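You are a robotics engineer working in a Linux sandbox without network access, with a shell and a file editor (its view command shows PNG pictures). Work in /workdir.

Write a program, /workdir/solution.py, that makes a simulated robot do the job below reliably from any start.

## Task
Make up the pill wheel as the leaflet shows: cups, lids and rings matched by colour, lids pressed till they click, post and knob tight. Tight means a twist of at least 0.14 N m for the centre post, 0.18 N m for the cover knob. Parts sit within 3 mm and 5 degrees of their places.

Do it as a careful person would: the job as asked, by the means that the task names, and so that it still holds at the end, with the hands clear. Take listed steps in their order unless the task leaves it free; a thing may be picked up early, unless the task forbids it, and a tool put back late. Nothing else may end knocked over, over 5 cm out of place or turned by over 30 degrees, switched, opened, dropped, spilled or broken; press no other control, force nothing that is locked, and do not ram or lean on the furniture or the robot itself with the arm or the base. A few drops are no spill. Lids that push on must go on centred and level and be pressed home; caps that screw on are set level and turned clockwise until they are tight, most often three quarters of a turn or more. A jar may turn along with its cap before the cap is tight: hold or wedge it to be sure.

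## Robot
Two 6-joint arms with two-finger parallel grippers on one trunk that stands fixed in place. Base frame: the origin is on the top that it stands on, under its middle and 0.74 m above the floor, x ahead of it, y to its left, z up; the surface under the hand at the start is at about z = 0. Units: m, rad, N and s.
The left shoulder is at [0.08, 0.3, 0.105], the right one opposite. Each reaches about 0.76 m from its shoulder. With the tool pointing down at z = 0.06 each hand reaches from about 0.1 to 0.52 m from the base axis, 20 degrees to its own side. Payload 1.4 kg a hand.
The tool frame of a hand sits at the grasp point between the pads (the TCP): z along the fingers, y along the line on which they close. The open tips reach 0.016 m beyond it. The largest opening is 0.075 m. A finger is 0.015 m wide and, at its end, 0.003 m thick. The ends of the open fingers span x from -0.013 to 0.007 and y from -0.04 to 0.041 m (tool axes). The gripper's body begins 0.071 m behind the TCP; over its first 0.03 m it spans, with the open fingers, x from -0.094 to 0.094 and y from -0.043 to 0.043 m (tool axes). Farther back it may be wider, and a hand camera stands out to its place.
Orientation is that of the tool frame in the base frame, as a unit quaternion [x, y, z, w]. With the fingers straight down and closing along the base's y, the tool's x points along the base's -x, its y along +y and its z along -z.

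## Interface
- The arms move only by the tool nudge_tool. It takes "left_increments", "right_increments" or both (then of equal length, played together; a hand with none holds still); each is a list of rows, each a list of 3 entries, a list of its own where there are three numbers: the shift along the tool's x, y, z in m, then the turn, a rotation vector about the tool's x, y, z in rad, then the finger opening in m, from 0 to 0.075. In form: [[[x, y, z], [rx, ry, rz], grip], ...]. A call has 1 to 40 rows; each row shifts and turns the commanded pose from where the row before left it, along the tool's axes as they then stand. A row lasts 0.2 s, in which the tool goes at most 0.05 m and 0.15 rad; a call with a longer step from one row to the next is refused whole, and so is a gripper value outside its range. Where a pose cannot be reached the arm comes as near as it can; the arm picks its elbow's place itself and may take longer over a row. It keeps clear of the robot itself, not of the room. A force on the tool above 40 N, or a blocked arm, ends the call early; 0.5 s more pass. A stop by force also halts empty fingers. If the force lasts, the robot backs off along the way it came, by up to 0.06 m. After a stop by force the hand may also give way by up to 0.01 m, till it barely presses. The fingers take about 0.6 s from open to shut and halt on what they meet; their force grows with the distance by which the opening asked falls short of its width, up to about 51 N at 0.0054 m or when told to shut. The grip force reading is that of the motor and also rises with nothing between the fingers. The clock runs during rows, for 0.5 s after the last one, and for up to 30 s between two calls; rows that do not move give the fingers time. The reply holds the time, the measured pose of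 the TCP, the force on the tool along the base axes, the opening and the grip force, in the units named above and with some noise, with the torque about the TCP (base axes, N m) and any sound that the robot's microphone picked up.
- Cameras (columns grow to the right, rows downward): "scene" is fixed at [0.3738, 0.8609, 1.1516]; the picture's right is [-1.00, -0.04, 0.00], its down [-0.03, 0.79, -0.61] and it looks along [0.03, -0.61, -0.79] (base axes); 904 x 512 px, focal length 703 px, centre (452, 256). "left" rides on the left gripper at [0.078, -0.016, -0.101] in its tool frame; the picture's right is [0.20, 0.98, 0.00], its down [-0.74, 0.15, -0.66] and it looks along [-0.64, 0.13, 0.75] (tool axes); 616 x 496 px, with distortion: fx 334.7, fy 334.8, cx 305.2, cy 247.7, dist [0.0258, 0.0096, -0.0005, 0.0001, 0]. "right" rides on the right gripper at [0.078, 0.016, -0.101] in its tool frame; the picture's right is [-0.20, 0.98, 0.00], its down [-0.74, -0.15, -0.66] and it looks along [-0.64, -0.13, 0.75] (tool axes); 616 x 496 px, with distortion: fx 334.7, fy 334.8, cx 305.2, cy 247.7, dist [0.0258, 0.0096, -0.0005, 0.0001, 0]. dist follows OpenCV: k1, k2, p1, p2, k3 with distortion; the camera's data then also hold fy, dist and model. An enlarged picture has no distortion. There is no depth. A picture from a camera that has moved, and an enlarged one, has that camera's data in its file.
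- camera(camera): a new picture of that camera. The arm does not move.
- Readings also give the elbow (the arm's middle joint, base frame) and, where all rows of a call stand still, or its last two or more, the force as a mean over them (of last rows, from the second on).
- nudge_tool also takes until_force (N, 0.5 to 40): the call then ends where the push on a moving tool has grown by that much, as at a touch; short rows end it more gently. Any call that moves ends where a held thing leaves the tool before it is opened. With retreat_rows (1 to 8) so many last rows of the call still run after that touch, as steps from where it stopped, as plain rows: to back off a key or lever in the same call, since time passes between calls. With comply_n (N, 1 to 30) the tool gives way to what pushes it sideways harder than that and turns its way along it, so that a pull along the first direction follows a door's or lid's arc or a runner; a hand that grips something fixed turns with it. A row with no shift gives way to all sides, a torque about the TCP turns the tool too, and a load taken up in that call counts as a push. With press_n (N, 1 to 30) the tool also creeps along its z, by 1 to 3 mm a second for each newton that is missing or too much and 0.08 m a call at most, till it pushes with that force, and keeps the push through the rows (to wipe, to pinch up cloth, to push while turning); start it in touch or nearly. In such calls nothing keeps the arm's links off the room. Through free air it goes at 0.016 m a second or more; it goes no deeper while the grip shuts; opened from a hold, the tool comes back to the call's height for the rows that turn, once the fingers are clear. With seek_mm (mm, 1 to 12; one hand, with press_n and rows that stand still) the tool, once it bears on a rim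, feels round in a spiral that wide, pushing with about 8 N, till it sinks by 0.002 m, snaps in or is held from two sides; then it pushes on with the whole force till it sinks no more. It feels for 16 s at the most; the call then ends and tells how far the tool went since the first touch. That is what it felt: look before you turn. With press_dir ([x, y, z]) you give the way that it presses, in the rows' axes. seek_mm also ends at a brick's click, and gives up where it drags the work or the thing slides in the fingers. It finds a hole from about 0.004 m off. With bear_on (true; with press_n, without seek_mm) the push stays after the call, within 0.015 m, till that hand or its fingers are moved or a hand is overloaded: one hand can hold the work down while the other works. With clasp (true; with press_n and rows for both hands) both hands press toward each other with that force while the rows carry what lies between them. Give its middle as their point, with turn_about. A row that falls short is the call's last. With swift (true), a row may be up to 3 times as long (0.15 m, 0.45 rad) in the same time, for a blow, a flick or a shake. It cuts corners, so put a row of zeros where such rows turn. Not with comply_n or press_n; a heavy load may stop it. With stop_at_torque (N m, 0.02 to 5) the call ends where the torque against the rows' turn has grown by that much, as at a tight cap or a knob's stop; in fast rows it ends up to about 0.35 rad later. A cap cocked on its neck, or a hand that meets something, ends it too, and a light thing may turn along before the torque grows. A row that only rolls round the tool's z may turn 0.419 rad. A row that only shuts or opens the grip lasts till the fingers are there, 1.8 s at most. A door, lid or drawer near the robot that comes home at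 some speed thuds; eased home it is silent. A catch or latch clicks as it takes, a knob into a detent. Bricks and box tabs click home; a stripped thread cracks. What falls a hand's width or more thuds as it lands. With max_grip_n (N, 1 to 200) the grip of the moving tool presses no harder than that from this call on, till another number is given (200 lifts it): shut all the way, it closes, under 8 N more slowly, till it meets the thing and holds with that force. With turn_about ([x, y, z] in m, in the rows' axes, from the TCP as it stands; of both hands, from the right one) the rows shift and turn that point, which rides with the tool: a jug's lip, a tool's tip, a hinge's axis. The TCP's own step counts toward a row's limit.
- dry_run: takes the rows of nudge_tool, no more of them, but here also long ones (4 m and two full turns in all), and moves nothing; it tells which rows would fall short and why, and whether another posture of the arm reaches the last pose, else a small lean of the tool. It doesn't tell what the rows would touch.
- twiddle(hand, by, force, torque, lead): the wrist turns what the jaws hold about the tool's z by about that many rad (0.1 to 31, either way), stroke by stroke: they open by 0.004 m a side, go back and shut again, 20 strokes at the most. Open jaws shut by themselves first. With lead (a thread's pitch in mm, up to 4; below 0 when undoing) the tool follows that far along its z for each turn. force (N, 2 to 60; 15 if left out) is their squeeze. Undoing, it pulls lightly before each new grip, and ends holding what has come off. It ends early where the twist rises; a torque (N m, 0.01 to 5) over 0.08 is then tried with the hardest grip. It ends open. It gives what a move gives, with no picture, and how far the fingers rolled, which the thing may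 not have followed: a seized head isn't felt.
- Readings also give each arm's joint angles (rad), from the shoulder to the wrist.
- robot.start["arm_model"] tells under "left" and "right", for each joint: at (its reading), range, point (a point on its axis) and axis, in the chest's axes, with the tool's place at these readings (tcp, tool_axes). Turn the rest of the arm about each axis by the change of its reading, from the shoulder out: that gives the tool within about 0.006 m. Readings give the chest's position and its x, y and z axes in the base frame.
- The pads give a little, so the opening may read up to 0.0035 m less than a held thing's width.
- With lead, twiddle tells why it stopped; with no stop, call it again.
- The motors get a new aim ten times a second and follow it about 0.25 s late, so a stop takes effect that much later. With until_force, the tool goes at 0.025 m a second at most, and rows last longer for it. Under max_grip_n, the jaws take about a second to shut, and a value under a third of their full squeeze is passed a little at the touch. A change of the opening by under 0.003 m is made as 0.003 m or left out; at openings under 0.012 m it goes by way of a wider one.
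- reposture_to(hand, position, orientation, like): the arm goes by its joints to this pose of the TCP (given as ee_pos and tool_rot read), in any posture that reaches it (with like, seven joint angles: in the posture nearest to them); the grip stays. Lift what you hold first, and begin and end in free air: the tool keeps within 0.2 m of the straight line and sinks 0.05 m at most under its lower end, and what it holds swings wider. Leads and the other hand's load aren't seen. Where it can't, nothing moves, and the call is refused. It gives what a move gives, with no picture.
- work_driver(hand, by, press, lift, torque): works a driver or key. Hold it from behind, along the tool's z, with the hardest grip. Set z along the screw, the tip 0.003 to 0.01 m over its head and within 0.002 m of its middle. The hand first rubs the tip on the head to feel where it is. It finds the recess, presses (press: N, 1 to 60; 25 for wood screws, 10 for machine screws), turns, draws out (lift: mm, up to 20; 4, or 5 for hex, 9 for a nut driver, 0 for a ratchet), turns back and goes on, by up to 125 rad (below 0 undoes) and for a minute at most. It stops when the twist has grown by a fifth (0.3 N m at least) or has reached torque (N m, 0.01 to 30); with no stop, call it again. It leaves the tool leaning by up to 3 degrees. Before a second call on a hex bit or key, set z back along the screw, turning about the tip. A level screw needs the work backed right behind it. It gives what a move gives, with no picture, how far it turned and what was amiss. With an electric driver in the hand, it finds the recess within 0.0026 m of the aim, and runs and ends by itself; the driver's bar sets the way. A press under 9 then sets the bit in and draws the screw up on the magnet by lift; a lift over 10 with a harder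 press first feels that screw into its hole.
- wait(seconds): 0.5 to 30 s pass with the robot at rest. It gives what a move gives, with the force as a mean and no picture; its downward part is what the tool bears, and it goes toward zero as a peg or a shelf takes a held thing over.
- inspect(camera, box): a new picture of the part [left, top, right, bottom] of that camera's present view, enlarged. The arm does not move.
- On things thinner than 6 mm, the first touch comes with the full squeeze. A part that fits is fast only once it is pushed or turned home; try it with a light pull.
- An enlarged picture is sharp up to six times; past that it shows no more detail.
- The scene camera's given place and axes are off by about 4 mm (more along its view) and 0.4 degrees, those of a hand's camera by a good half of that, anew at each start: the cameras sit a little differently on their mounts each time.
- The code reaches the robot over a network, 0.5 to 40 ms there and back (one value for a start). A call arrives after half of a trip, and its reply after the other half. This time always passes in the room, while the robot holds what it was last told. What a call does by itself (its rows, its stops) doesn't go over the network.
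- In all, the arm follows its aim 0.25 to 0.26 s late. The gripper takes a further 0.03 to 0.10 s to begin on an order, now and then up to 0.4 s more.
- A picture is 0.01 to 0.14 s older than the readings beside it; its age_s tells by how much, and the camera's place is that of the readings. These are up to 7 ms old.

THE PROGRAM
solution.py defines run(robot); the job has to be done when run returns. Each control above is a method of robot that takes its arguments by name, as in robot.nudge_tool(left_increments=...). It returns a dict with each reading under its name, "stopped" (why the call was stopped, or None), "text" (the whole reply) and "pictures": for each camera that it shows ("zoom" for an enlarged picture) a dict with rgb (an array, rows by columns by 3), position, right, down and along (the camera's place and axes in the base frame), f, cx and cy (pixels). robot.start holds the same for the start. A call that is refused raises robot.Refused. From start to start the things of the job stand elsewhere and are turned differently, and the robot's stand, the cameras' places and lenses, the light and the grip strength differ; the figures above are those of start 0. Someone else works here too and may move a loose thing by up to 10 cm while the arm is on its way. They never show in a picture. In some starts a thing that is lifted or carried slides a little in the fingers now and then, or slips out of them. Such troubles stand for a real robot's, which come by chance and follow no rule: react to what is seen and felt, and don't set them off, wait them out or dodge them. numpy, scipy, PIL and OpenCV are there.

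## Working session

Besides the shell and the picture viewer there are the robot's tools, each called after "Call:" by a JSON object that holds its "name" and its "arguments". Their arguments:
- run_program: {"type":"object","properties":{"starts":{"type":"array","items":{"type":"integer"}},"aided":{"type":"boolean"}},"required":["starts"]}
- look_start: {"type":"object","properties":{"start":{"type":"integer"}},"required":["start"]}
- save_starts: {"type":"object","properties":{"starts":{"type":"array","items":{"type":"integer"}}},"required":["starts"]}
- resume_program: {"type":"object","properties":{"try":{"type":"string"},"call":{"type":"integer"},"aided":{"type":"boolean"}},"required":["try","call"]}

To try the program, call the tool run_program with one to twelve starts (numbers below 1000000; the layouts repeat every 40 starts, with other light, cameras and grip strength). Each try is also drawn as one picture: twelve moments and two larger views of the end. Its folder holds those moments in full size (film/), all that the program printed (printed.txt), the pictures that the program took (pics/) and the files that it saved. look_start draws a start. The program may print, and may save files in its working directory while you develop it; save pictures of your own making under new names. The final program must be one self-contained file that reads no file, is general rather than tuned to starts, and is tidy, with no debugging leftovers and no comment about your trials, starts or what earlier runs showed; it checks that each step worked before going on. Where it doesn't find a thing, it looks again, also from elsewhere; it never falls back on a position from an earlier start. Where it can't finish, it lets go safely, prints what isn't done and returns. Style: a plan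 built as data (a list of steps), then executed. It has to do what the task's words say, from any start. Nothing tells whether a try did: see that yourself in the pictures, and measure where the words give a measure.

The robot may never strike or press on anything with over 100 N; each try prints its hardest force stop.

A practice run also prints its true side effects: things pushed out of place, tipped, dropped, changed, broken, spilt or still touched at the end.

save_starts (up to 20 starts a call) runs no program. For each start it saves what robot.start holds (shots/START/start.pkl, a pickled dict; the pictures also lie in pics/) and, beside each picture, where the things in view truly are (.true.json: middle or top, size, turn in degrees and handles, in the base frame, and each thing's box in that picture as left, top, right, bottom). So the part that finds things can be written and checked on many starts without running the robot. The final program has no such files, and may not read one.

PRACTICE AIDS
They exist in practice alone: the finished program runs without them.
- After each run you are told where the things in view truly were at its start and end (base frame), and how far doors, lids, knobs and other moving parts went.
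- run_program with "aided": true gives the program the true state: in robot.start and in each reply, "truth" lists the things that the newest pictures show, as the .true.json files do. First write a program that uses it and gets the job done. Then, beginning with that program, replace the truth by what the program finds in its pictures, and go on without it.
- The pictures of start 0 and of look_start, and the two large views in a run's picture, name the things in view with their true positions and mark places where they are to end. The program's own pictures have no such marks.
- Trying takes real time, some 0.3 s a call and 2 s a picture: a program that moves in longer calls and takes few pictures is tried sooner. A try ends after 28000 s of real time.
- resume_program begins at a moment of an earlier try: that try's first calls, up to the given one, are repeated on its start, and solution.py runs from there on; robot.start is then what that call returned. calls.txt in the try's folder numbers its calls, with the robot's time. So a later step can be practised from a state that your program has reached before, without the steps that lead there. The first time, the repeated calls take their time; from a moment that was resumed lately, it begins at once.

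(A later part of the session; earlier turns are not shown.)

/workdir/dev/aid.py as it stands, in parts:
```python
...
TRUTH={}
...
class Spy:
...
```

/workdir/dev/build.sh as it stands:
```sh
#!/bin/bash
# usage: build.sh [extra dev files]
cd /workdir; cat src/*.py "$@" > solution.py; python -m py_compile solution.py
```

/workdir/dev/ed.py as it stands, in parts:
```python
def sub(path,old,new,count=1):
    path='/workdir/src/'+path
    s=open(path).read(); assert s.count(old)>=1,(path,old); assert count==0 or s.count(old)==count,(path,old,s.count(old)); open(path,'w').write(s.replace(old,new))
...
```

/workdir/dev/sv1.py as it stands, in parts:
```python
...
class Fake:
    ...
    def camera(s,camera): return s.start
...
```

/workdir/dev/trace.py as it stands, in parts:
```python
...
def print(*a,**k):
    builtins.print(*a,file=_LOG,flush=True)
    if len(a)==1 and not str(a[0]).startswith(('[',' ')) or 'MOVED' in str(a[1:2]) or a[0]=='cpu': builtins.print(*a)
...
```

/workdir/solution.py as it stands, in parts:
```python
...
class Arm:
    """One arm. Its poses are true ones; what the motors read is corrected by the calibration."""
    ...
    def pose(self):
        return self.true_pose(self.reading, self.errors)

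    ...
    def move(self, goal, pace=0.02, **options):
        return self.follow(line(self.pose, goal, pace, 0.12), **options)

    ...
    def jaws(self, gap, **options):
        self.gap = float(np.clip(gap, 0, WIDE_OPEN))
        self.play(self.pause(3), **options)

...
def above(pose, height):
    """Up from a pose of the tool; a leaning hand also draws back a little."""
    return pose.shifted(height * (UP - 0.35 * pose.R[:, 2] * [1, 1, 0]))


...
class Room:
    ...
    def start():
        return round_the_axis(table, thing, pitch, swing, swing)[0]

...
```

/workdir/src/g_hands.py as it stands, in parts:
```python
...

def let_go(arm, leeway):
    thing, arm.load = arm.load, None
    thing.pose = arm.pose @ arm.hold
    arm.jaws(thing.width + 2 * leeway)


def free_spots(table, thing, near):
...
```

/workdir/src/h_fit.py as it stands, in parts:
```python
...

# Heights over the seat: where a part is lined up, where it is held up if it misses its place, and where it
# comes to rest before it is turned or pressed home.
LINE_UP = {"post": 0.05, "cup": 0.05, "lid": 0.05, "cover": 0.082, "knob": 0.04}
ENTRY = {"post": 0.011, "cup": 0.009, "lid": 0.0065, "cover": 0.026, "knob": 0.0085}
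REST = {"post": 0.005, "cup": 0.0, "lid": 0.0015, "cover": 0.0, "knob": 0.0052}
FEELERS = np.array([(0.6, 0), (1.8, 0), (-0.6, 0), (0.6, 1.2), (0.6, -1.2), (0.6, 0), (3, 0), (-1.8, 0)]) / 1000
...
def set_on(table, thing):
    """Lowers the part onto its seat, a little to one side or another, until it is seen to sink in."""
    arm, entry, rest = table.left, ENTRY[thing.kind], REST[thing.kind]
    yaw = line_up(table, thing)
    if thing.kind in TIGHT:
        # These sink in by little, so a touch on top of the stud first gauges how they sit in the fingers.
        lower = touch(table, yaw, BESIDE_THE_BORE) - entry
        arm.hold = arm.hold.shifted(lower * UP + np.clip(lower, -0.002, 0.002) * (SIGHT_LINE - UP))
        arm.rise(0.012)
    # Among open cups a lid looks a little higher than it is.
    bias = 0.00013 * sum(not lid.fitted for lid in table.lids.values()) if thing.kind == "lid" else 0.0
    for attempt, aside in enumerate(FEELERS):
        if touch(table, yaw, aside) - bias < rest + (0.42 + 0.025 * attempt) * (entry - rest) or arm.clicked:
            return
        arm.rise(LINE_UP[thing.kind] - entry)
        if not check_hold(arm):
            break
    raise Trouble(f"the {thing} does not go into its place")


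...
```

Call:
{"name": "resume_program", "arguments": {"try": "051_start4013", "call": 901, "aided": true}}

```text
start 4013: the program ran to its end; ended at 1254 s after 219 calls; force stops 0; side effects: pills orange lid is still touched; picture: runs/057_start4013/film.png
truly, at the start (base frame, m): pill wheel base middle [0.351, 0.221, 0.013], turned 45.0 degrees; red pill cup middle [0.482, 0.122, 0.014], turned -146.0 degrees; orange pill cup middle [0.549, 0.227, 0.014], turned -77.0 degrees; yellow pill cup middle [0.612, 0.344, 0.014], turned 177.0 degrees; blue pill cup middle [0.421, 0.355, 0.014], turned -176.0 degrees; purple pill cup middle [0.513, 0.326, 0.014], turned -40.0 degrees; pink pill cup middle [0.502, 0.509, 0.014], turned -36.0 degrees; clear cover middle [0.754, 0.163, 0.029], turned -117.0 degrees; red cup lid middle [0.137, -0.054, 0.006], turned 115.0 degrees; orange cup lid middle [0.239, -0.025, 0.006], turned -168.0 degrees; yellow cup lid middle [0.261, 0.062, 0.006], turned 19.0 degrees; green cup lid middle [0.183, -0.117, 0.006], turned -104.0 degrees; blue cup lid middle [0.187, -0.242, 0.006], turned -13.0 degrees; purple cup lid middle [0.127, 0.141, 0.006], turned 64.0 degrees; pink cup lid middle [0.381, -0.016, 0.006], turned -148.0 degrees; centre post middle [0.417, 0.055, 0.013], turned 4.0 degrees
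truly, at the end (base frame, m): pill wheel base middle [0.352, 0.223, 0.013], turned 42.0 degrees; red pill cup middle [0.392, 0.179, 0.028], turned -117.0 degrees; orange pill cup middle [0.342, 0.165, 0.028], turned 9.0 degrees; yellow pill cup middle [0.302, 0.194, 0.028], turned 125.0 degrees; green pill cup middle [0.299, 0.245, 0.028], turned 121.0 degrees; blue pill cup middle [0.336, 0.278, 0.028], turned -176.0 degrees; purple pill cup middle [0.386, 0.27, 0.028], turned -51.0 degrees; pink pill cup middle [0.41, 0.226, 0.028], turned 3.0 degrees; clear cover middle [0.754, 0.163, 0.029], turned -117.0 degrees; red cup lid middle [0.392, 0.179, 0.042], turned 174.0 degrees; orange cup lid middle [0.342, 0.165, 0.053], turned -123.0 degrees; yellow cup lid middle [0.302, 0.194, 0.042], turned 30.0 degrees; green cup lid middle [0.183, -0.117, 0.006], turned -104.0 degrees; blue cup lid middle [0.187, -0.242, 0.006], turned -13.0 degrees; purple cup lid middle [0.386, 0.27, 0.042], turned 101.0 degrees; pink cup lid middle [0.381, -0.016, 0.006], turned -148.0 degrees
 ] F [-0.9, 0.7, 4.2] lid [ 1. -2.  5.] 1 cup 1 wheel [0.352, 0.222] 
  open     [ 0.2 -2.1 -9.4] F [-1.9, 0.5, 2.0] lid [0. 0. 1.] 0 cup 0 wheel [0.352, 0.222] 
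(0, 2.5)
  press    [ 0.6  2.2 -2.5] F [-0.1, -0.3, 5.2] lid [-1.  1.  5.] 1 cup 1 wheel [0.352, 0.222] 
  wiggle   [ 0.8  1.3 -7.3] F [-4.2, 1.3, 4.4] lid [-1.  0.  1.] 2 cup 1 wheel [0.352, 0.223] 
  relieve  [ 0.5  0.9 -7.2] F [-1.2, 1.4, 5.2] lid [-1.  0.  1.] 2 cup 0 wheel [0.352, 0.223] 
  open     [ -0.6   1.8 -13. ] F [-1.5, 1.3, 2.2] lid [0. 0. 1.] 0 cup 0 wheel [0.352, 0.223] 
(0, -2.5)
  press    [ 1.  -2.6 -4. ] F [1.4, -0.3, 5.7] lid [ 1. -3.  5.] 0 cup 0 wheel [0.352, 0.223] 
  wiggle   [ 0.7 -2.9 -4.3] F [-2.0, 0.7, 6.0] lid [ 2. -3.  5.] 0 cup 1 wheel [0.352, 0.223] 
  relieve  [ 0.8 -2.6 -4.3] F [-2.2, 0.0, 6.3] lid [ 2. -3.  5.] 0 cup 1 wheel [0.352, 0.223] 
  open     [-0.1 -1.9 -9.4] F [-0.1, -0.1, 1.3] lid [ 1. -3.  3.] 11 cup 0 wheel [0.352, 0.223] 
(2, 2)
  press    [ 3.5  1.7 -3.3] F [2.6, -0.8, 4.9] lid [2. 2. 6.] 2 cup 1 wheel [0.352, 0.223] 
  wiggle   [ 3.1  1.4 -3.7] F [-0.6, 0.0, 5.5] lid [3. 1. 6.] 1 cup 1 wheel [0.352, 0.223] 
  relieve  [ 3.   1.3 -3.6] F [-1.2, 0.4, 5.8] lid [3. 1. 6.] 1 cup 1 wheel [0.352, 0.223] 
  open     [ 2.6  1.8 -7. ] F [-1.0, 0.1, 1.1] lid [-4.  0.  4.] 14 cup 14 wheel [0.352, 0.223] 
(2, -2)
  press    [ 1.5 -0.9 -7.1] F [3.7, -1.4, 4.5] lid [1. 0. 2.] 4 cup 2 wheel [0.352, 0.223] 
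  wiggle   [ 0.6 -0.8 -8.9] F [-0.8, 0.4, 7.5] lid [-1.  0.  1.] 1 cup 0 wheel [0.352, 0.222] 
  relieve  [ 0.7 -0.4 -8.7] F [-1.8, 2.2, 4.5] lid [-1.  0.  1.] 1 cup 0 wheel [0.352, 0.222] 
  open     [ -0.1  -0.4 -19.6] F [2.2, -0.7, 1.6] lid [0. 0. 1.] 0 cup 0 wheel [0.352, 0.223] 
(-2, 2)
  press    [-2.5  2.3 -4.3] F [3.2, -0.4, 3.8] lid [-5.  2.  2.] 15 cup 0 wheel [0.352, 0.222] 
  wiggle   [-3.1  2.5 -5.7] F [-3.3, 1.6, 6.4] lid [-5.  2.  2.] 20 cup 1 wheel [0.352, 0.223] 
  relieve  [-3.1  2.5 -5.5] F [-1.9, 1.2, 3.9] lid [-5.  2.  2.] 19 cup 1 wheel [0.352, 0.223] 
  open     [ -3.5   3.6 -15.6] F [-1.1, -1.0, -1.1] lid [-4.  3.  2.] 19 cup 0 wheel [0.352, 0.223] 
(3, 0)
  press    [ 2.8  0.2 -7.9] F [0.9, -0.5, 3.9] lid [-2.  0.  3.] 11 cup 7 wheel [0.352, 0.223] 
  wiggle   [  5.7  -0.7 -11.1] F [-4.0, 1.4, 5.3] lid [-1.  1.  1.] 1 cup 0 wheel [0.352, 0.223] 
  relieve  [  5.4  -1.2 -11. ] F [-1.7, 1.7, 5.5] lid [-1.  1.  1.] 1 cup 0 wheel [0.352, 0.223] 
  open     [  4.7  -0.5 -14.8] F [-2.7, 1.0, 2.4] lid [0. 1. 1.] 0 cup 0 wheel [0.352, 0.223]
```

```bash
cd /workdir && head -34 runs/057_start4013/printed.txt | cut -c1-100
```

```text
(0, 0)
  press    [-0.3  0.2 -7.8] F [2.3, -1.1, 3.7] lid [0. 0. 1.] 0 cup 0 wheel [0.352, 0.223] 
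  relieve  [-0.4  0.1 -7.9] F [1.5, -0.6, 5.0] lid [0. 0. 1.] 0 cup 0 wheel [0.352, 0.223] 
  open     [-1.  -0.2 -9.5] F [0.0, 0.1, 1.2] lid [0. 0. 1.] 0 cup 0 wheel [0.352, 0.223] 
(1, 0)
  press    [ 1.2  0.4 -6.2] F [-1.8, -0.1, 4.4] lid [0. 0. 1.] 0 cup 0 wheel [0.352, 0.223] 
  relieve  [ 1.1  0.2 -6.1] F [2.3, -0.6, 4.6] lid [0. 0. 1.] 0 cup 0 wheel [0.352, 0.223] 
  open     [ -0.9   1.  -10.1] F [0.0, -0.6, 1.2] lid [0. 0. 1.] 0 cup 0 wheel [0.352, 0.223] 
(2, 0)
  press    [ 2.2  0.3 -7.8] F [2.2, -1.7, 5.1] lid [0. 0. 1.] 0 cup 0 wheel [0.352, 0.223] 
  relieve  [ 2.1  0.3 -7.8] F [2.2, -1.4, 4.7] lid [0. 0. 1.] 0 cup 0 wheel [0.352, 0.223] 
  open     [ 1.6  0.1 -9.6] F [0.9, -0.7, 1.9] lid [0. 0. 1.] 0 cup 0 wheel [0.352, 0.223] 
(-1.5, 0)
  press    [-1.4 -0.4 -7.7] F [1.9, 0.3, 4.9] lid [0. 0. 1.] 0 cup 0 wheel [0.352, 0.223] 
  relieve  [-1.4 -0.5 -7.7] F [3.1, -0.8, 5.7] lid [0. 0. 1.] 0 cup 0 wheel [0.352, 0.222] 
  open     [-1.1 -0.7 -8.6] F [0.2, 0.5, 2.5] lid [0. 0. 1.] 0 cup 0 wheel [0.352, 0.222] 
(-2.5, 0)
  press    [-0.6 -0.9 -8.8] F [3.0, -0.2, 2.5] lid [-1.  0.  1.] 1 cup 1 wheel [0.352, 0.222] 
  relieve  [-0.5 -0.6 -8.8] F [1.5, -1.0, 4.8] lid [-1.  0.  1.] 1 cup 1 wheel [0.352, 0.222] 
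  open     [ -2.2   0.3 -14.1] F [0.2, 0.4, 0.8] lid [0. 0. 1.] 0 cup 0 wheel [0.352, 0.222] 
(0, 1.5)
  press    [ 0.5  0.4 -6.7] F [1.3, -0.8, 3.8] lid [0. 1. 1.] 1 cup 0 wheel [0.352, 0.222] 
  relieve  [ 0.6  0.5 -6.8] F [2.1, -1.7, 4.0] lid [0. 1. 1.] 1 cup 0 wheel [0.352, 0.223] 
  open     [ 0.1  0.9 -8.7] F [0.0, 0.0, 0.7] lid [0. 1. 1.] 0 cup 0 wheel [0.352, 0.223] 
(0, -1.5)
  press    [ 0.9 -2.3 -3.1] F [2.4, -0.4, 5.2] lid [ 1. -2.  5.] 1 cup 1 wheel [0.352, 0.222] 
  wiggle   [ 0.9 -1.3 -4.1] F [0.9, -0.6, 7.5] lid [ 1. -2.  5.] 1 cup 1 wheel [0.352, 0.222] 
  relieve  [ 0.7 -1.6 -4. ] F [-0.9, 0.7, 4.2] lid [ 1. -2.  5.] 1 cup 1 wheel [0.352, 0.222] 
  open     [ 0.2 -2.1 -9.4] F [-1.9, 0.5, 2.0] lid [0. 0. 1.] 0 cup 0 wheel [0.352, 0.222] 
(0, 2.5)
  press    [ 0.6  2.2 -2.5] F [-0.1, -0.3, 5.2] lid [-1.  1.  5.] 1 cup 1 wheel [0.352, 0.222] 
  wiggle   [ 0.8  1.3 -7.3] F [-4.2, 1.3, 4.4] lid [-1.  0.  1.] 2 cup 1 wheel [0.352, 0.223] 
  relieve  [ 0.5  0.9 -7.2] F [-1.2, 1.4, 5.2] lid [-1.  0.  1.] 2 cup 0 wheel [0.352, 0.223] 
  open     [ -0.6   1.8 -13. ] F [-1.5, 1.3, 2.2] lid [0. 0. 1.] 0 cup 0 wheel [0.352, 0.223] 
```

```bash
cd /workdir && cat > dev/x_lid2.py <<'E'
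def run(robot):
    robot=Spy(robot)
    robot.start=dict(robot.start); robot.start['pictures']={'left':robot.camera(camera='left')['pictures']['left']}
    arm=Arm(robot,'left'); arm.gap=0.0
    C=arm.pose
    def state(tag):
        robot.camera(camera='left'); t=TRUTH['orange cup lid']; c=TRUTH['orange pill cup']; w=TRUTH['pill wheel base']
        print(f"  {tag:8s}",np.round((arm.pose.p-C.p)*1000,1),'F',arm.reply['left_contact_force'],'lid',np.round((np.array(t['centre'])-[*c['centre'][:2],0.042])*1000),t['tilt'],'cup',c['tilt'],'click' if arm.clicked else '')
    for k in range(6):
        arm.move(above(arm.pose,0.0015)); state('up')
        if arm.pose.p[2]-C.p[2]>0.0004: break
    arm.jaws(0.044); state('open')
E
(cat src/*.py dev/aid.py dev/x_lid2.py) > solution.py
```

```text
(no output)
```

Call:
{"name": "resume_program", "arguments": {"try": "051_start4013", "call": 964, "aided": true}}

```text
start 4013: the program ran to its end; ended at 1107 s after 9 calls; force stops 0; side effects: none; picture: runs/058_start4013/film.png
truly, at the start (base frame, m): pill wheel base middle [0.351, 0.221, 0.013], turned 45.0 degrees; red pill cup middle [0.482, 0.122, 0.014], turned -146.0 degrees; orange pill cup middle [0.549, 0.227, 0.014], turned -77.0 degrees; yellow pill cup middle [0.612, 0.344, 0.014], turned 177.0 degrees; blue pill cup middle [0.421, 0.355, 0.014], turned -176.0 degrees; purple pill cup middle [0.513, 0.326, 0.014], turned -40.0 degrees; pink pill cup middle [0.502, 0.509, 0.014], turned -36.0 degrees; clear cover middle [0.754, 0.163, 0.029], turned -117.0 degrees; red cup lid middle [0.137, -0.054, 0.006], turned 115.0 degrees; orange cup lid middle [0.239, -0.025, 0.006], turned -168.0 degrees; yellow cup lid middle [0.261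, 0.062, 0.006], turned 19.0 degrees; green cup lid middle [0.183, -0.117, 0.006], turned -104.0 degrees; blue cup lid middle [0.187, -0.242, 0.006], turned -13.0 degrees; purple cup lid middle [0.127, 0.141, 0.006], turned 64.0 degrees; pink cup lid middle [0.381, -0.016, 0.006], turned -148.0 degrees; centre post middle [0.417, 0.055, 0.013], turned 4.0 degrees
truly, at the end (base frame, m): pill wheel base middle [0.352, 0.223, 0.013], turned 42.0 degrees; red pill cup middle [0.392, 0.179, 0.028], turned -117.0 degrees; orange pill cup middle [0.343, 0.165, 0.028], turned 12.0 degrees; yellow pill cup middle [0.302, 0.194, 0.028], turned 125.0 degrees; green pill cup middle [0.299, 0.245, 0.028], turned 122.0 degrees; blue pill cup middle [0.336, 0.278, 0.028], turned -176.0 degrees; purple pill cup middle [0.386, 0.27, 0.028], turned -51.0 degrees; pink pill cup middle [0.41, 0.226, 0.028], turned 3.0 degrees; clear cover middle [0.754, 0.163, 0.029], turned -117.0 degrees; red cup lid middle [0.392, 0.179, 0.042], turned 175.0 degrees; orange cup lid middle [0.343, 0.165, 0.043], turned -128.0 degrees; yellow cup lid middle [0.302, 0.194, 0.042], turned 30.0 degrees; green cup lid middle [0.183, -0.117, 0.006], turned -104.0 degrees; blue cup lid middle [0.187, -0.242, 0.006], turned -13.0 degrees; purple cup lid middle [0.386, 0.27, 0.042], turned 101.0 degrees; pink cup lid middle [0.381, -0.016, 0.006], turned -148.0 degrees
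  up       [ 0.  -0.   0.1] F [0.9, 0.7, 0.7] lid [ 2. -1.  3.] 7 cup 0 
  up       [-0.1 -0.1  0.2] F [0.1, 0.4, 0.6] lid [ 2. -1.  3.] 7 cup 0 
  up       [-0.1  0.2  1. ] F [-1.2, 0.8, -1.8] lid [ 3. -1.  4.] 7 cup 0 
  open     [0.  0.5 1. ] F [-1.2, 1.2, -1.2] lid [0. 0. 1.] 0 cup 0
```

```bash
cd /workdir && sed -i 's/range(6)/range(1)/' dev/x_lid2.py && (cat src/*.py dev/aid.py dev/x_lid2.py) > solution.py
```

```text
(no output)
```

Call:
{"name": "resume_program", "arguments": {"try": "051_start4013", "call": 964, "aided": true}}

```text
start 4013: the program ran to its end; ended at 1105 s after 5 calls; force stops 0; side effects: none; picture: runs/059_start4013/film.png
truly, at the start (base frame, m): pill wheel base middle [0.351, 0.221, 0.013], turned 45.0 degrees; red pill cup middle [0.482, 0.122, 0.014], turned -146.0 degrees; orange pill cup middle [0.549, 0.227, 0.014], turned -77.0 degrees; yellow pill cup middle [0.612, 0.344, 0.014], turned 177.0 degrees; blue pill cup middle [0.421, 0.355, 0.014], turned -176.0 degrees; purple pill cup middle [0.513, 0.326, 0.014], turned -40.0 degrees; pink pill cup middle [0.502, 0.509, 0.014], turned -36.0 degrees; clear cover middle [0.754, 0.163, 0.029], turned -117.0 degrees; red cup lid middle [0.137, -0.054, 0.006], turned 115.0 degrees; orange cup lid middle [0.239, -0.025, 0.006], turned -168.0 degrees; yellow cup lid middle [0.261, 0.062, 0.006], turned 19.0 degrees; green cup lid middle [0.183, -0.117, 0.006], turned -104.0 degrees; blue cup lid middle [0.187, -0.242, 0.006], turned -13.0 degrees; purple cup lid middle [0.127, 0.141, 0.006], turned 64.0 degrees; pink cup lid middle [0.381, -0.016, 0.006], turned -148.0 degrees; centre post middle [0.417, 0.055, 0.013], turned 4.0 degrees
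truly, at the end (base frame, m): pill wheel base middle [0.352, 0.223, 0.013], turned 42.0 degrees; red pill cup middle [0.392, 0.179, 0.028], turned -117.0 degrees; orange pill cup middle [0.343, 0.165, 0.028], turned 11.0 degrees; yellow pill cup middle [0.302, 0.194, 0.028], turned 125.0 degrees; green pill cup middle [0.299, 0.245, 0.028], turned 122.0 degrees; blue pill cup middle [0.336, 0.278, 0.028], turned -176.0 degrees; purple pill cup middle [0.386, 0.27, 0.028], turned -51.0 degrees; pink pill cup middle [0.41, 0.226, 0.028], turned 3.0 degrees; clear cover middle [0.754, 0.163, 0.029], turned -117.0 degrees; red cup lid middle [0.392, 0.179, 0.042], turned 175.0 degrees; orange cup lid middle [0.343, 0.165, 0.043], turned -130.0 degrees; yellow cup lid middle [0.302, 0.194, 0.042], turned 30.0 degrees; green cup lid middle [0.183, -0.117, 0.006], turned -104.0 degrees; blue cup lid middle [0.187, -0.242, 0.006], turned -13.0 degrees; purple cup lid middle [0.386, 0.27, 0.042], turned 101.0 degrees; pink cup lid middle [0.381, -0.016, 0.006], turned -148.0 degrees
  up       [ 0.  -0.   0.1] F [0.9, 0.7, 0.7] lid [ 2. -1.  3.] 7 cup 0 
  open     [-0.1  0.2 -0.5] F [0.6, -0.4, 1.4] lid [0. 0. 1.] 0 cup 0
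```

```bash
cd /workdir && cat dev/ed.py && python - <<'E'
import sys; sys.path.insert(0,'dev')
from ed import *
sub('g_hands.py','''def let_go(arm, leeway):
    thing, arm.load = arm.load, None
    thing.pose = arm.pose @ arm.hold
''','''def let_go(arm, leeway):
    """Takes the push off the load first, which could otherwise flick it away."""
    thing, arm.load = arm.load, None
    thing.pose = arm.pose @ arm.hold
    arm.move(above(arm.pose, 0.0015))
''')
sub('h_fit.py','''# Heights over the seat: where a part is lined up, where it is held up if it misses its place, and where it
# comes to rest before it is turned or pressed home.''','''# Heights over the seat: where a part is lined up, where it is held up if it misses its place, under which it
# counts as gone in, and where it comes to rest before it is turned or pressed home.''')
sub('h_fit.py','''REST = {''','''SUNK = {"post": 0.0075, "cup": 0.0038, "lid": 0.003, "cover": 0.011, "knob": 0.0066}
REST = {''')
sub('h_fit.py','''bias < rest + (0.42 + 0.025 * attempt) * (entry - rest) or''','''bias < SUNK[thing.kind] + 0.025 * attempt * (entry - rest) or''')
E
dev/build.sh dev/aid.py dev/trace.py
```

```text
def sub(path,old,new,count=1):
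    path='/workdir/src/'+path
    s=open(path).read(); assert s.count(old)>=1,(path,old); assert count==0 or s.count(old)==count,(path,old,s.count(old)); open(path,'w').write(s.replace(old,new))
def between(path,start,end,new):
    path='/workdir/src/'+path
    s=open(path).read(); i=s.index(start); j=len(s) if end is None else s.index(end,i); open(path,'w').write(s[:i]+new+s[j:])
```

Call:
{"name": "run_program", "arguments": {"starts": [4041,4042,4046,4048,4049,4051,4052,4058,4060,4061], "aided": true}}

```text
start 4041: the program ran to its end; ended at 1460 s after 1177 calls; force stops 0; side effects: none; picture: runs/060_start4041/film.png
truly, at the start (base frame, m): pill wheel base middle [0.36, 0.15, 0.013], turned -90.0 degrees; red pill cup middle [0.504, 0.255, 0.014], turned -19.0 degrees; orange pill cup middle [0.254, 0.386, 0.014], turned -8.0 degrees; yellow pill cup middle [0.346, 0.51, 0.014], turned 25.0 degrees; green pill cup middle [0.349, 0.374, 0.014], turned -80.0 degrees; blue pill cup middle [0.206, 0.167, 0.014], turned -97.0 degrees; purple pill cup middle [0.434, 0.406, 0.014], turned 11.0 degrees; pink pill cup middle [0.402, 0.487, 0.014], turned -2.0 degrees; clear cover middle [0.593, 0.437, 0.029], turned 53.0 degrees; red cup lid middle [0.256, -0.129, 0.006], turned 22.0 degrees; orange cup lid middle [0.445, -0.178, 0.006], turned -46.0 degrees; yellow cup lid middle [0.131, 0.087, 0.006], turned 7.0 degrees; green cup lid middle [0.446, -0.266, 0.006], turned 8.0 degrees; blue cup lid middle [0.188, -0.148, 0.006], turned 98.0 degrees; purple cup lid middle [0.259, -0.024, 0.006], turned 69.0 degrees; pink cup lid middle [0.32, -0.041, 0.006], turned -75.0 degrees
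truly, at the end (base frame, m): pill wheel base middle [0.363, 0.149, 0.013], turned -93.0 degrees; red pill cup middle [0.305, 0.151, 0.028], turned -99.0 degrees; orange pill cup middle [0.329, 0.195, 0.028], turned -77.0 degrees; yellow pill cup middle [0.378, 0.204, 0.028], turned 17.0 degrees; green pill cup middle [0.416, 0.171, 0.028], turned -117.0 degrees; blue pill cup middle [0.414, 0.121, 0.028], turned -86.0 degrees; pink pill cup middle [0.325, 0.105, 0.028], turned -70.0 degrees; clear cover middle [0.362, 0.148, 0.045], turned 10.0 degrees; red cup lid middle [0.305, 0.151, 0.042], turned 143.0 degrees; orange cup lid middle [0.329, 0.195, 0.042], turned 86.0 degrees; yellow cup lid middle [0.378, 0.204, 0.042], turned 60.0 degrees; green cup lid middle [0.416, 0.171, 0.042], turned 99.0 degrees; blue cup lid middle [0.414, 0.121, 0.042], turned -160.0 degrees; purple cup lid middle [0.373, 0.091, 0.042], turned 151.0 degrees; pink cup lid middle [0.325, 0.105, 0.042], turned -63.0 degrees; centre post middle [0.363, 0.149, 0.048], turned -57.0 degrees
The pill wheel is made up.
cpu 86 calls 1177 time 1460.3

start 4042: the program ran to its end; ended at 1383 s after 1154 calls; force stops 0; side effects: none; picture: runs/060_start4042/film.png
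truly, at the start (base frame, m): pill wheel base middle [0.396, 0.17, 0.013], turned -135.0 degrees; red pill cup middle [0.548, 0.262, 0.014], turned 138.0 degrees; orange pill cup middle [0.449, 0.399, 0.014], turned 161.0 degrees; yellow pill cup middle [0.603, 0.428, 0.014], turned -114.0 degrees; green pill cup middle [0.689, 0.404, 0.014], turned 59.0 degrees; blue pill cup middle [0.382, 0.356, 0.014], turned -18.0 degrees; purple pill cup middle [0.623, 0.355, 0.014], turned -15.0 degrees; pink pill cup middle [0.544, 0.345, 0.014], turned 161.0 degrees; clear cover middle [0.714, 0.23, 0.029], turned -37.0 degrees; red cup lid middle [0.25, -0.099, 0.006], turned 116.0 degrees; orange cup lid middle [0.174, -0.063, 0.006], turned 177.0 degrees; yellow cup lid middle [0.236, 0.244, 0.006], turned -146.0 degrees; green cup lid middle [0.201, -0.218, 0.006], turned 58.0 degrees; blue cup lid middle [0.108, 0.027, 0.006], turned 26.0 degrees; purple cup lid middle [0.245, -0.011, 0.006], turned -26.0 degrees; pink cup lid middle [0.328, 0.037, 0.006], turned -6.0 degrees
truly, at the end (base frame, m): pill wheel base middle [0.401, 0.174, 0.013], turned -143.0 degrees; red pill cup middle [0.366, 0.22, 0.028], turned 76.0 degrees; orange pill cup middle [0.415, 0.23, 0.028], turned 127.0 degrees; yellow pill cup middle [0.454, 0.198, 0.028], turned -150.0 degrees; green pill cup middle [0.453, 0.148, 0.028], turned 25.0 degrees; blue pill cup middle [0.413, 0.117, 0.028], turned -62.0 degrees; purple pill cup middle [0.364, 0.129, 0.028], turned -46.0 degrees; pink pill cup middle [0.344, 0.175, 0.028], turned 46.0 degrees; clear cover middle [0.4, 0.173, 0.045], turned -71.0 degrees; red cup lid middle [0.366, 0.22, 0.042], turned 144.0 degrees; orange cup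 lid middle [0.415, 0.23, 0.042], turned -126.0 degrees; yellow cup lid middle [0.454, 0.198, 0.042], turned -151.0 degrees; green cup lid middle [0.453, 0.148, 0.042], turned 153.0 degrees; blue cup lid middle [0.413, 0.117, 0.042], turned 62.0 degrees; purple cup lid middle [0.364, 0.129, 0.042], turned 1.0 degrees; pink cup lid middle [0.344, 0.175, 0.042], turned -40.0 degrees
The pill wheel is made up.
cpu 93 calls 1154 time 1383.0

start 4046: the program ran to its end; ended at 1598 s after 1230 calls; force stops 0; side effects: none; picture: runs/060_start4046/film.png
truly, at the start (base frame, m): pill wheel base middle [0.24, 0.098, 0.013], turned -3.0 degrees; red pill cup middle [0.454, 0.167, 0.014], turned 80.0 degrees; orange pill cup middle [0.157, 0.262, 0.014], turned -131.0 degrees; yellow pill cup middle [0.407, 0.426, 0.014], turned 109.0 degrees; green pill cup middle [0.222, 0.478, 0.014], turned -8.0 degrees; blue pill cup middle [0.273, 0.275, 0.014], turned -12.0 degrees; purple pill cup middle [0.324, 0.353, 0.014], turned -11.0 degrees; pink pill cup middle [0.162, 0.401, 0.014], turned -48.0 degrees; clear cover middle [0.605, 0.34, 0.029], turned -168.0 degrees; red cup lid middle [0.28, -0.13, 0.006], turned -102.0 degrees; orange cup lid middle [0.447, -0.068, 0.006], turned -92.0 degrees; yellow cup lid middle [0.275, -0.042, 0.006], turned -91.0 degrees; green cup lid middle [0.335, -0.292, 0.006], turned 123.0 degrees; blue cup lid middle [0.32, -0.207, 0.006], turned -9.0 degrees; purple cup lid middle [0.109, -0.086, 0.006], turned -105.0 degrees; pink cup lid middle [0.383, -0.06, 0.006], turned -58.0 degrees
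truly, at the end (base frame, m): pill wheel base middle [0.243, 0.099, 0.013], turned -5.0 degrees; orange pill cup middle [0.194, 0.067, 0.028], turned 131.0 degrees; yellow pill cup middle [0.188, 0.117, 0.028], turned 2.0 degrees; green pill cup middle [0.222, 0.153, 0.028], turned -56.0 degrees; blue pill cup middle [0.272, 0.149, 0.028], turned -42.0 degrees; purple pill cup middle [0.3, 0.107, 0.028], turned -60.0 degrees; pink pill cup middle [0.284, 0.059, 0.028], turned -167.0 degrees; clear cover middle [0.242, 0.099, 0.045], turned 115.0 degrees; red cup lid middle [0.237, 0.041, 0.042], turned -10.0 degrees; orange cup lid middle [0.194, 0.067, 0.042], turned -91.0 degrees; yellow cup lid middle [0.188, 0.117, 0.042], turned -60.0 degrees; green cup lid middle [0.222, 0.153, 0.042], turned -105.0 degrees; blue cup lid middle [0.272, 0.149, 0.042], turned 63.0 degrees; purple cup lid middle [0.3, 0.107, 0.042], turned -65.0 degrees; pink cup lid middle [0.284, 0.059, 0.042], turned 42.0 degrees; centre post middle [0.243, 0.099, 0.048], turned 63.0 degrees
set the pink lid on: the fingers missed the pink lid
The pill wheel is made up.
cpu 117 calls 1230 time 1597.8

start 4048: the program ran to its end; ended at 1665 s after 1297 calls; force stops 0; side effects: none; picture: runs/060_start4048/film.png
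truly, at the start (base frame, m): pill wheel base middle [0.359, 0.118, 0.013], turned 85.0 degrees; red pill cup middle [0.506, 0.223, 0.014], turned 122.0 degrees; orange pill cup middle [0.16, 0.328, 0.014], turned -132.0 degrees; yellow pill cup middle [0.428, 0.545, 0.014], turned -155.0 degrees; green pill cup middle [0.262, 0.576, 0.014], turned -118.0 degrees; blue pill cup middle [0.409, 0.278, 0.014], turned -27.0 degrees; purple pill cup middle [0.464, 0.357, 0.014], turned -40.0 degrees; pink pill cup middle [0.288, 0.481, 0.014], turned 93.0 degrees; clear cover middle [0.608, 0.406, 0.029], turned -95.0 degrees; red cup lid middle [0.366, -0.177, 0.006], turned -124.0 degrees; orange cup lid middle [0.421, -0.105, 0.006], turned -22.0 degrees; yellow cup lid middle [0.185, -0.025, 0.006], turned -13.0 degrees; green cup lid middle [0.452, -0.216, 0.006], turned 111.0 degrees; blue cup lid middle [0.18, -0.232, 0.006], turned 71.0 degrees; purple cup lid middle [0.271, -0.078, 0.006], turned -91.0 degrees; pink cup lid middle [0.346, -0.03, 0.006], turned 112.0 degrees
truly, at the end (base frame, m): pill wheel base middle [0.356, 0.117, 0.013], turned 88.0 degrees; red pill cup middle [0.414, 0.115, 0.028], turned -165.0 degrees; orange pill cup middle [0.39, 0.07, 0.028], turned 101.0 degrees; green pill cup middle [0.303, 0.094, 0.028], turned 144.0 degrees; blue pill cup middle [0.305, 0.144, 0.028], turned -46.0 degrees; purple pill cup middle [0.346, 0.174, 0.028], turned -57.0 degrees; pink pill cup middle [0.394, 0.161, 0.028], turned 33.0 degrees; clear cover middle [0.355, 0.117, 0.045], turned -43.0 degrees; red cup lid middle [0.414, 0.115, 0.042], turned -73.0 degrees; orange cup lid middle [0.39, 0.07, 0.042], turned -10.0 degrees; yellow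 cup lid middle [0.341, 0.061, 0.042], turned 19.0 degrees; green cup lid middle [0.303, 0.094, 0.042], turned 153.0 degrees; blue cup lid middle [0.305, 0.144, 0.042], turned -179.0 degrees; purple cup lid middle [0.346, 0.174, 0.042], turned -39.0 degrees; pink cup lid middle [0.394, 0.161, 0.042], turned 144.0 degrees; centre post middle [0.356, 0.117, 0.048], turned 84.0 degrees
set the post on: the post is not where it was
set the post on: the post is not where it was
The pill wheel is made up.
cpu 128 calls 1297 time 1664.7

start 4049: the program ran to its end; ended at 1433 s after 1193 calls; force stops 0; side effects: none; picture: runs/060_start4049/film.png
truly, at the start (base frame, m): pill wheel base middle [0.334, 0.341, 0.013], turned 2.0 degrees; red pill cup middle [0.375, 0.5, 0.014], turned 2.0 degrees; orange pill cup middle [0.181, 0.54, 0.014], turned -109.0 degrees; yellow pill cup middle [0.499, 0.715, 0.014], turned -114.0 degrees; green pill cup middle [0.351, 0.672, 0.014], turned 169.0 degrees; blue pill cup middle [0.316, 0.533, 0.014], turned 93.0 degrees; purple pill cup middle [0.385, 0.597, 0.014], turned -2.0 degrees; pink pill cup middle [0.193, 0.667, 0.014], turned -9.0 degrees; clear cover middle [0.579, 0.541, 0.029], turned -124.0 degrees; red cup lid middle [0.204, 0.144, 0.006], turned 68.0 degrees; orange cup lid middle [0.357, 0.099, 0.006], turned 120.0 degrees; yellow cup lid middle [0.162, 0.256, 0.006], turned -68.0 degrees; green cup lid middle [0.386, 0.005, 0.006], turned -84.0 degrees; blue cup lid middle [0.108, -0.016, 0.006], turned 19.0 degrees; purple cup lid middle [0.289, 0.203, 0.006], turned -88.0 degrees; pink cup lid middle [0.376, 0.162, 0.006], turned -91.0 degrees
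truly, at the end (base frame, m): pill wheel base middle [0.333, 0.339, 0.013], turned 3.0 degrees; red pill cup middle [0.337, 0.281, 0.028], turned -26.0 degrees; orange pill cup middle [0.291, 0.3, 0.028], turned -137.0 degrees; yellow pill cup middle [0.276, 0.348, 0.028], turned -91.0 degrees; green pill cup middle [0.305, 0.389, 0.028], turned 63.0 degrees; blue pill cup middle [0.356, 0.392, 0.028], turned 76.0 degrees; purple pill cup middle [0.389, 0.355, 0.028], turned -30.0 degrees; pink pill cup middle [0.381, 0.305, 0.028], turned -66.0 degrees; clear cover middle [0.334, 0.338, 0.045], turned 150.0 degrees; red cup lid middle [0.337, 0.281, 0.042], turned 110.0 degrees; orange cup lid middle [0.291, 0.3, 0.042], turned 112.0 degrees; yellow cup lid middle [0.276, 0.348, 0.042], turned 17.0 degrees; green cup lid middle [0.305, 0.389, 0.042], turned -25.0 degrees; blue cup lid middle [0.356, 0.392, 0.042], turned 112.0 degrees; purple cup lid middle [0.389, 0.355, 0.042], turned -37.0 degrees; pink cup lid middle [0.381, 0.305, 0.042], turned -20.0 degrees
[ 801  903.8s]    MOVED blue cup lid [0.108, -0.016, 0.006] [0.154, 0.021, 0.006] 19.0 17.0 0
set the blue lid on: the blue lid is not where it was
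[ 803  909.4s]    MOVED blue cup lid [0.154, 0.021, 0.006] [0.186, 0.046, 0.006] 17.0 20.0 0
The pill wheel is made up.
cpu 113 calls 1193 time 1433.4

start 4051: the program ran to its end; ended at 1512 s after 1194 calls; force stops 0; side effects: none; picture: runs/060_start4051/film.png
truly, at the start (base frame, m): pill wheel base middle [0.292, 0.151, 0.013], turned 43.0 degrees; red pill cup middle [0.535, 0.094, 0.014], turned -97.0 degrees; orange pill cup middle [0.385, 0.266, 0.014], turned -79.0 degrees; yellow pill cup middle [0.642, 0.335, 0.014], turned -94.0 degrees; green pill cup middle [0.562, 0.401, 0.014], turned -44.0 degrees; blue pill cup middle [0.458, 0.059, 0.014], turned -21.0 degrees; purple pill cup middle [0.599, 0.229, 0.014], turned -8.0 degrees; pink pill cup middle [0.517, 0.291, 0.014], turned -37.0 degrees; clear cover middle [0.728, 0.076, 0.029], turned -124.0 degrees; red cup lid middle [0.191, -0.049, 0.006], turned 31.0 degrees; orange cup lid middle [0.183, -0.145, 0.006], turned -110.0 degrees; yellow cup lid middle [0.182, 0.028, 0.006], turned 26.0 degrees; green cup lid middle [0.171, -0.23, 0.006], turned 140.0 degrees; blue cup lid middle [-0.004, -0.156, 0.006], turned -38.0 degrees; pink cup lid middle [0.242, -0.097, 0.006], turned 95.0 degrees; centre post middle [0.375, -0.123, 0.013], turned 179.0 degrees
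truly, at the end (base frame, m): pill wheel base middle [0.298, 0.152, 0.013], turned 41.0 degrees; red pill cup middle [0.335, 0.108, 0.028], turned -116.0 degrees; yellow pill cup middle [0.247, 0.124, 0.028], turned -156.0 degrees; green pill cup middle [0.244, 0.175, 0.028], turned -163.0 degrees; blue pill cup middle [0.283, 0.208, 0.028], turned 89.0 degrees; purple pill cup middle [0.332, 0.199, 0.028], turned -38.0 degrees; pink pill cup middle [0.355, 0.155, 0.028], turned -17.0 degrees; clear cover middle [0.297, 0.152, 0.045], turned -70.0 degrees; red cup lid middle [0.335, 0.108, 0.042], turned 61.0 degrees; orange cup lid middle [0.287, 0.095, 0.042], turned -19.0 degrees; yellow cup lid middle [0.247, 0.124, 0.042], turned 46.0 degrees; green cup lid middle [0.244, 0.175, 0.042], turned -171.0 degrees; blue cup lid middle [0.283, 0.208, 0.042], turned -59.0 degrees; purple cup lid middle [0.332, 0.199, 0.042], turned 103.0 degrees; pink cup lid middle [0.355, 0.155, 0.042], turned 136.0 degrees; centre post middle [0.298, 0.152, 0.048], turned -67.0 degrees
set the blue lid on: the hand does not get down to the blue lid
The pill wheel is made up.
cpu 105 calls 1194 time 1511.6

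start 4052: the program ran to its end; ended at 1533 s after 1223 calls; force stops 0; side effects: none; picture: runs/060_start4052/film.png
truly, at the start (base frame, m): pill wheel base middle [0.356, 0.08, 0.013], turned -90.0 degrees; red pill cup middle [0.474, 0.237, 0.014], turned -16.0 degrees; orange pill cup middle [0.183, 0.195, 0.014], turned -79.0 degrees; yellow pill cup middle [0.442, 0.426, 0.014], turned 31.0 degrees; green pill cup middle [0.236, 0.464, 0.014], turned 111.0 degrees; blue pill cup middle [0.331, 0.276, 0.014], turned 40.0 degrees; purple pill cup middle [0.427, 0.297, 0.014], turned 11.0 degrees; pink pill cup middle [0.325, 0.402, 0.014], turned 64.0 degrees; clear cover middle [0.601, 0.308, 0.029], turned 91.0 degrees; red cup lid middle [0.195, -0.22, 0.006], turned 97.0 degrees; orange cup lid middle [0.338, -0.242, 0.006], turned 168.0 degrees; yellow cup lid middle [0.257, -0.082, 0.006], turned 149.0 degrees; green cup lid middle [0.533, -0.251, 0.006], turned -171.0 degrees; blue cup lid middle [0.246, -0.278, 0.006], turned 0.0 degrees; pink cup lid middle [0.299, -0.185, 0.006], turned -89.0 degrees; centre post middle [0.492, -0.068, 0.013], turned -102.0 degrees
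truly, at the end (base frame, m): pill wheel base middle [0.356, 0.083, 0.013], turned -95.0 degrees; red pill cup middle [0.298, 0.088, 0.028], turned -114.0 degrees; orange pill cup middle [0.324, 0.131, 0.028], turned -107.0 degrees; yellow pill cup middle [0.374, 0.138, 0.028], turned -17.0 degrees; green pill cup middle [0.41, 0.103, 0.028], turned 35.0 degrees; blue pill cup middle [0.405, 0.053, 0.028], turned 12.0 degrees; purple pill cup middle [0.364, 0.026, 0.028], turned -36.0 degrees; pink pill cup middle [0.316, 0.04, 0.028], turned -3.0 degrees; clear cover middle [0.355, 0.082, 0.045], turned 52.0 degrees; red cup lid middle [0.298, 0.088, 0.042], turned -141.0 degrees; orange cup lid middle [0.324, 0.131, 0.042], turned -70.0 degrees; yellow cup lid middle [0.374, 0.138, 0.042], turned -179.0 degrees; green cup lid middle [0.41, 0.103, 0.042], turned -148.0 degrees; blue cup lid middle [0.405, 0.053, 0.042], turned 130.0 degrees; purple cup lid middle [0.364, 0.026, 0.042], turned -97.0 degrees; pink cup lid middle [0.316, 0.04, 0.042], turned -28.0 degrees
The pill wheel is made up.
cpu 90 calls 1223 time 1533.0

start 4058: the program ran to its end; ended at 1413 s after 1175 calls; force stops 0; side effects: none; picture: runs/060_start4058/film.png
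truly, at the start (base frame, m): pill wheel base middle [0.295, 0.143, 0.013], turned -178.0 degrees; red pill cup middle [0.421, 0.314, 0.014], turned 12.0 degrees; orange pill cup middle [0.265, 0.431, 0.014], turned 85.0 degrees; yellow pill cup middle [0.462, 0.51, 0.014], turned 29.0 degrees; green pill cup middle [0.156, 0.5, 0.014], turned -129.0 degrees; blue pill cup middle [0.213, 0.294, 0.014], turned 144.0 degrees; purple pill cup middle [0.307, 0.335, 0.014], turned -66.0 degrees; pink pill cup middle [0.334, 0.457, 0.014], turned 29.0 degrees; clear cover middle [0.616, 0.334, 0.029], turned 85.0 degrees; red cup lid middle [0.268, -0.146, 0.006], turned 1.0 degrees; orange cup lid middle [0.371, -0.168, 0.006], turned -116.0 degrees; yellow cup lid middle [0.242, 0.001, 0.006], turned 162.0 degrees; green cup lid middle [0.484, -0.249, 0.006], turned 117.0 degrees; blue cup lid middle [0.174, -0.251, 0.006], turned 42.0 degrees; purple cup lid middle [0.313, -0.039, 0.006], turned 75.0 degrees; pink cup lid middle [0.393, -0.001, 0.006], turned -79.0 degrees
truly, at the end (base frame, m): pill wheel base middle [0.297, 0.143, 0.013], turned -177.0 degrees; red pill cup middle [0.293, 0.201, 0.028], turned 5.0 degrees; orange pill cup middle [0.34, 0.181, 0.028], turned 13.0 degrees; yellow pill cup middle [0.354, 0.133, 0.028], turned -8.0 degrees; green pill cup middle [0.324, 0.092, 0.028], turned 125.0 degrees; blue pill cup middle [0.275, 0.089, 0.028], turned 62.0 degrees; purple pill cup middle [0.241, 0.127, 0.028], turned -135.0 degrees; pink pill cup middle [0.25, 0.177, 0.028], turned -120.0 degrees; clear cover middle [0.297, 0.143, 0.045], turned 50.0 degrees; red cup lid middle [0.293, 0.201, 0.042], turned -29.0 degrees; orange cup lid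 middle [0.34, 0.181, 0.042], turned -66.0 degrees; yellow cup lid middle [0.354, 0.133, 0.042], turned -170.0 degrees; green cup lid middle [0.324, 0.092, 0.042], turned 172.0 degrees; blue cup lid middle [0.275, 0.089, 0.042], turned 172.0 degrees; purple cup lid middle [0.241, 0.127, 0.042], turned 76.0 degrees; pink cup lid middle [0.25, 0.177, 0.042], turned -87.0 degrees
The pill wheel is made up.
cpu 98 calls 1175 time 1412.9

start 4060: the program ran to its end; ended at 1617 s after 1221 calls; force stops 0; side effects: none; picture: runs/060_start4060/film.png
truly, at the start (base frame, m): pill wheel base middle [0.293, 0.149, 0.013], turned 129.0 degrees; red pill cup middle [0.524, 0.158, 0.014], turned 167.0 degrees; orange pill cup middle [0.451, 0.377, 0.014], turned -17.0 degrees; yellow pill cup middle [0.548, 0.352, 0.014], turned -57.0 degrees; green pill cup middle [0.637, 0.369, 0.014], turned -73.0 degrees; blue pill cup middle [0.403, 0.276, 0.014], turned -2.0 degrees; purple pill cup middle [0.616, 0.253, 0.014], turned 122.0 degrees; pink pill cup middle [0.526, 0.259, 0.014], turned 150.0 degrees; clear cover middle [0.72, 0.133, 0.029], turned -123.0 degrees; red cup lid middle [0.128, -0.116, 0.006], turned 152.0 degrees; orange cup lid middle [0.194, -0.16, 0.006], turned 76.0 degrees; yellow cup lid middle [0.23, -0.008, 0.006], turned 73.0 degrees; green cup lid middle [0.156, -0.221, 0.006], turned -106.0 degrees; blue cup lid middle [-0.037, -0.132, 0.006], turned -33.0 degrees; pink cup lid middle [0.388, -0.119, 0.006], turned -157.0 degrees; centre post middle [0.313, -0.068, 0.013], turned 160.0 degrees
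truly, at the end (base frame, m): pill wheel base middle [0.292, 0.147, 0.013], turned 131.0 degrees; red pill cup middle [0.337, 0.185, 0.028], turned 88.0 degrees; orange pill cup middle [0.35, 0.135, 0.028], turned -55.0 degrees; yellow pill cup middle [0.32, 0.095, 0.028], turned 15.0 degrees; blue pill cup middle [0.237, 0.132, 0.028], turned -51.0 degrees; purple pill cup middle [0.246, 0.181, 0.028], turned 175.0 degrees; pink pill cup middle [0.291, 0.205, 0.028], turned 61.0 degrees; clear cover middle [0.292, 0.146, 0.045], turned 150.0 degrees; red cup lid middle [0.337, 0.185, 0.042], turned -146.0 degrees; orange cup lid middle [0.35, 0.135, 0.042], turned 39.0 degrees; yellow cup lid middle [0.32, 0.095, 0.042], turned 95.0 degrees; green cup lid middle [0.27, 0.093, 0.042], turned -4.0 degrees; blue cup lid middle [0.237, 0.132, 0.042], turned -91.0 degrees; purple cup lid middle [0.246, 0.181, 0.042], turned -153.0 degrees; pink cup lid middle [0.291, 0.205, 0.042], turned -104.0 degrees; centre post middle [0.292, 0.147, 0.048], turned -137.0 degrees
put the green cup in its ring: the left arm stopped in row 4 (left hand): the held thing left the tool; the commanded pose is now the measured one
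[ 716  841.7s]    MOVED blue cup lid [-0.037, -0.132, 0.006] [-0.095, -0.146, 0.006] -33.0 -33.0 0
set the blue lid on: the blue lid is not where it was
The pill wheel is made up.
cpu 109 calls 1221 time 1616.8

start 4061: the program ran to its end; ended at 1418 s after 1145 calls; force stops 0; side effects: none; picture: runs/060_start4061/film.png
truly, at the start (base frame, m): pill wheel base middle [0.377, 0.143, 0.013], turned 137.0 degrees; red pill cup middle [0.599, 0.242, 0.014], turned -152.0 degrees; orange pill cup middle [0.478, 0.375, 0.014], turned 126.0 degrees; yellow pill cup middle [0.695, 0.334, 0.014], turned -175.0 degrees; green pill cup middle [0.617, 0.517, 0.014], turned -3.0 degrees; blue pill cup middle [0.546, 0.194, 0.014], turned 155.0 degrees; purple pill cup middle [0.557, 0.342, 0.014], turned -56.0 degrees; pink pill cup middle [0.517, 0.505, 0.014], turned 104.0 degrees; clear cover middle [0.707, 0.127, 0.029], turned 63.0 degrees; red cup lid middle [0.17, 0.14, 0.006], turned 160.0 degrees; orange cup lid middle [0.285, -0.18, 0.006], turned 114.0 degrees; yellow cup lid middle [0.196, 0.219, 0.006], turned 114.0 degrees; green cup lid middle [0.254, -0.261, 0.006], turned -140.0 degrees; blue cup lid middle [0.093, 0.055, 0.006], turned 129.0 degrees; purple cup lid middle [0.191, 0.027, 0.006], turned -159.0 degrees; centre post middle [0.448, -0.048, 0.013], turned 176.0 degrees
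truly, at the end (base frame, m): pill wheel base middle [0.388, 0.141, 0.013], turned 127.0 degrees; red pill cup middle [0.434, 0.176, 0.028], turned 170.0 degrees; orange pill cup middle [0.444, 0.127, 0.028], turned 85.0 degrees; yellow pill cup middle [0.412, 0.088, 0.028], turned 142.0 degrees; green pill cup middle [0.362, 0.089, 0.028], turned -66.0 degrees; blue pill cup middle [0.331, 0.129, 0.028], turned -147.0 degrees; purple pill cup middle [0.343, 0.178, 0.028], turned 20.0 degrees; pink pill cup middle [0.39, 0.199, 0.028], turned -177.0 degrees; clear cover middle [0.387, 0.142, 0.045], turned 82.0 degrees; red cup lid middle [0.434, 0.176, 0.042], turned 177.0 degrees; orange cup lid middle [0.444, 0.127, 0.042], turned 171.0 degrees; yellow cup lid middle [0.412, 0.088, 0.042], turned 81.0 degrees; green cup lid middle [0.362, 0.089, 0.042], turned -74.0 degrees; blue cup lid middle [0.331, 0.129, 0.042], turned 96.0 degrees; purple cup lid middle [0.343, 0.178, 0.042], turned -123.0 degrees; pink cup lid middle [0.39, 0.199, 0.042], turned -62.0 degrees
The pill wheel is made up.
cpu 89 calls 1145 time 1417.6
```

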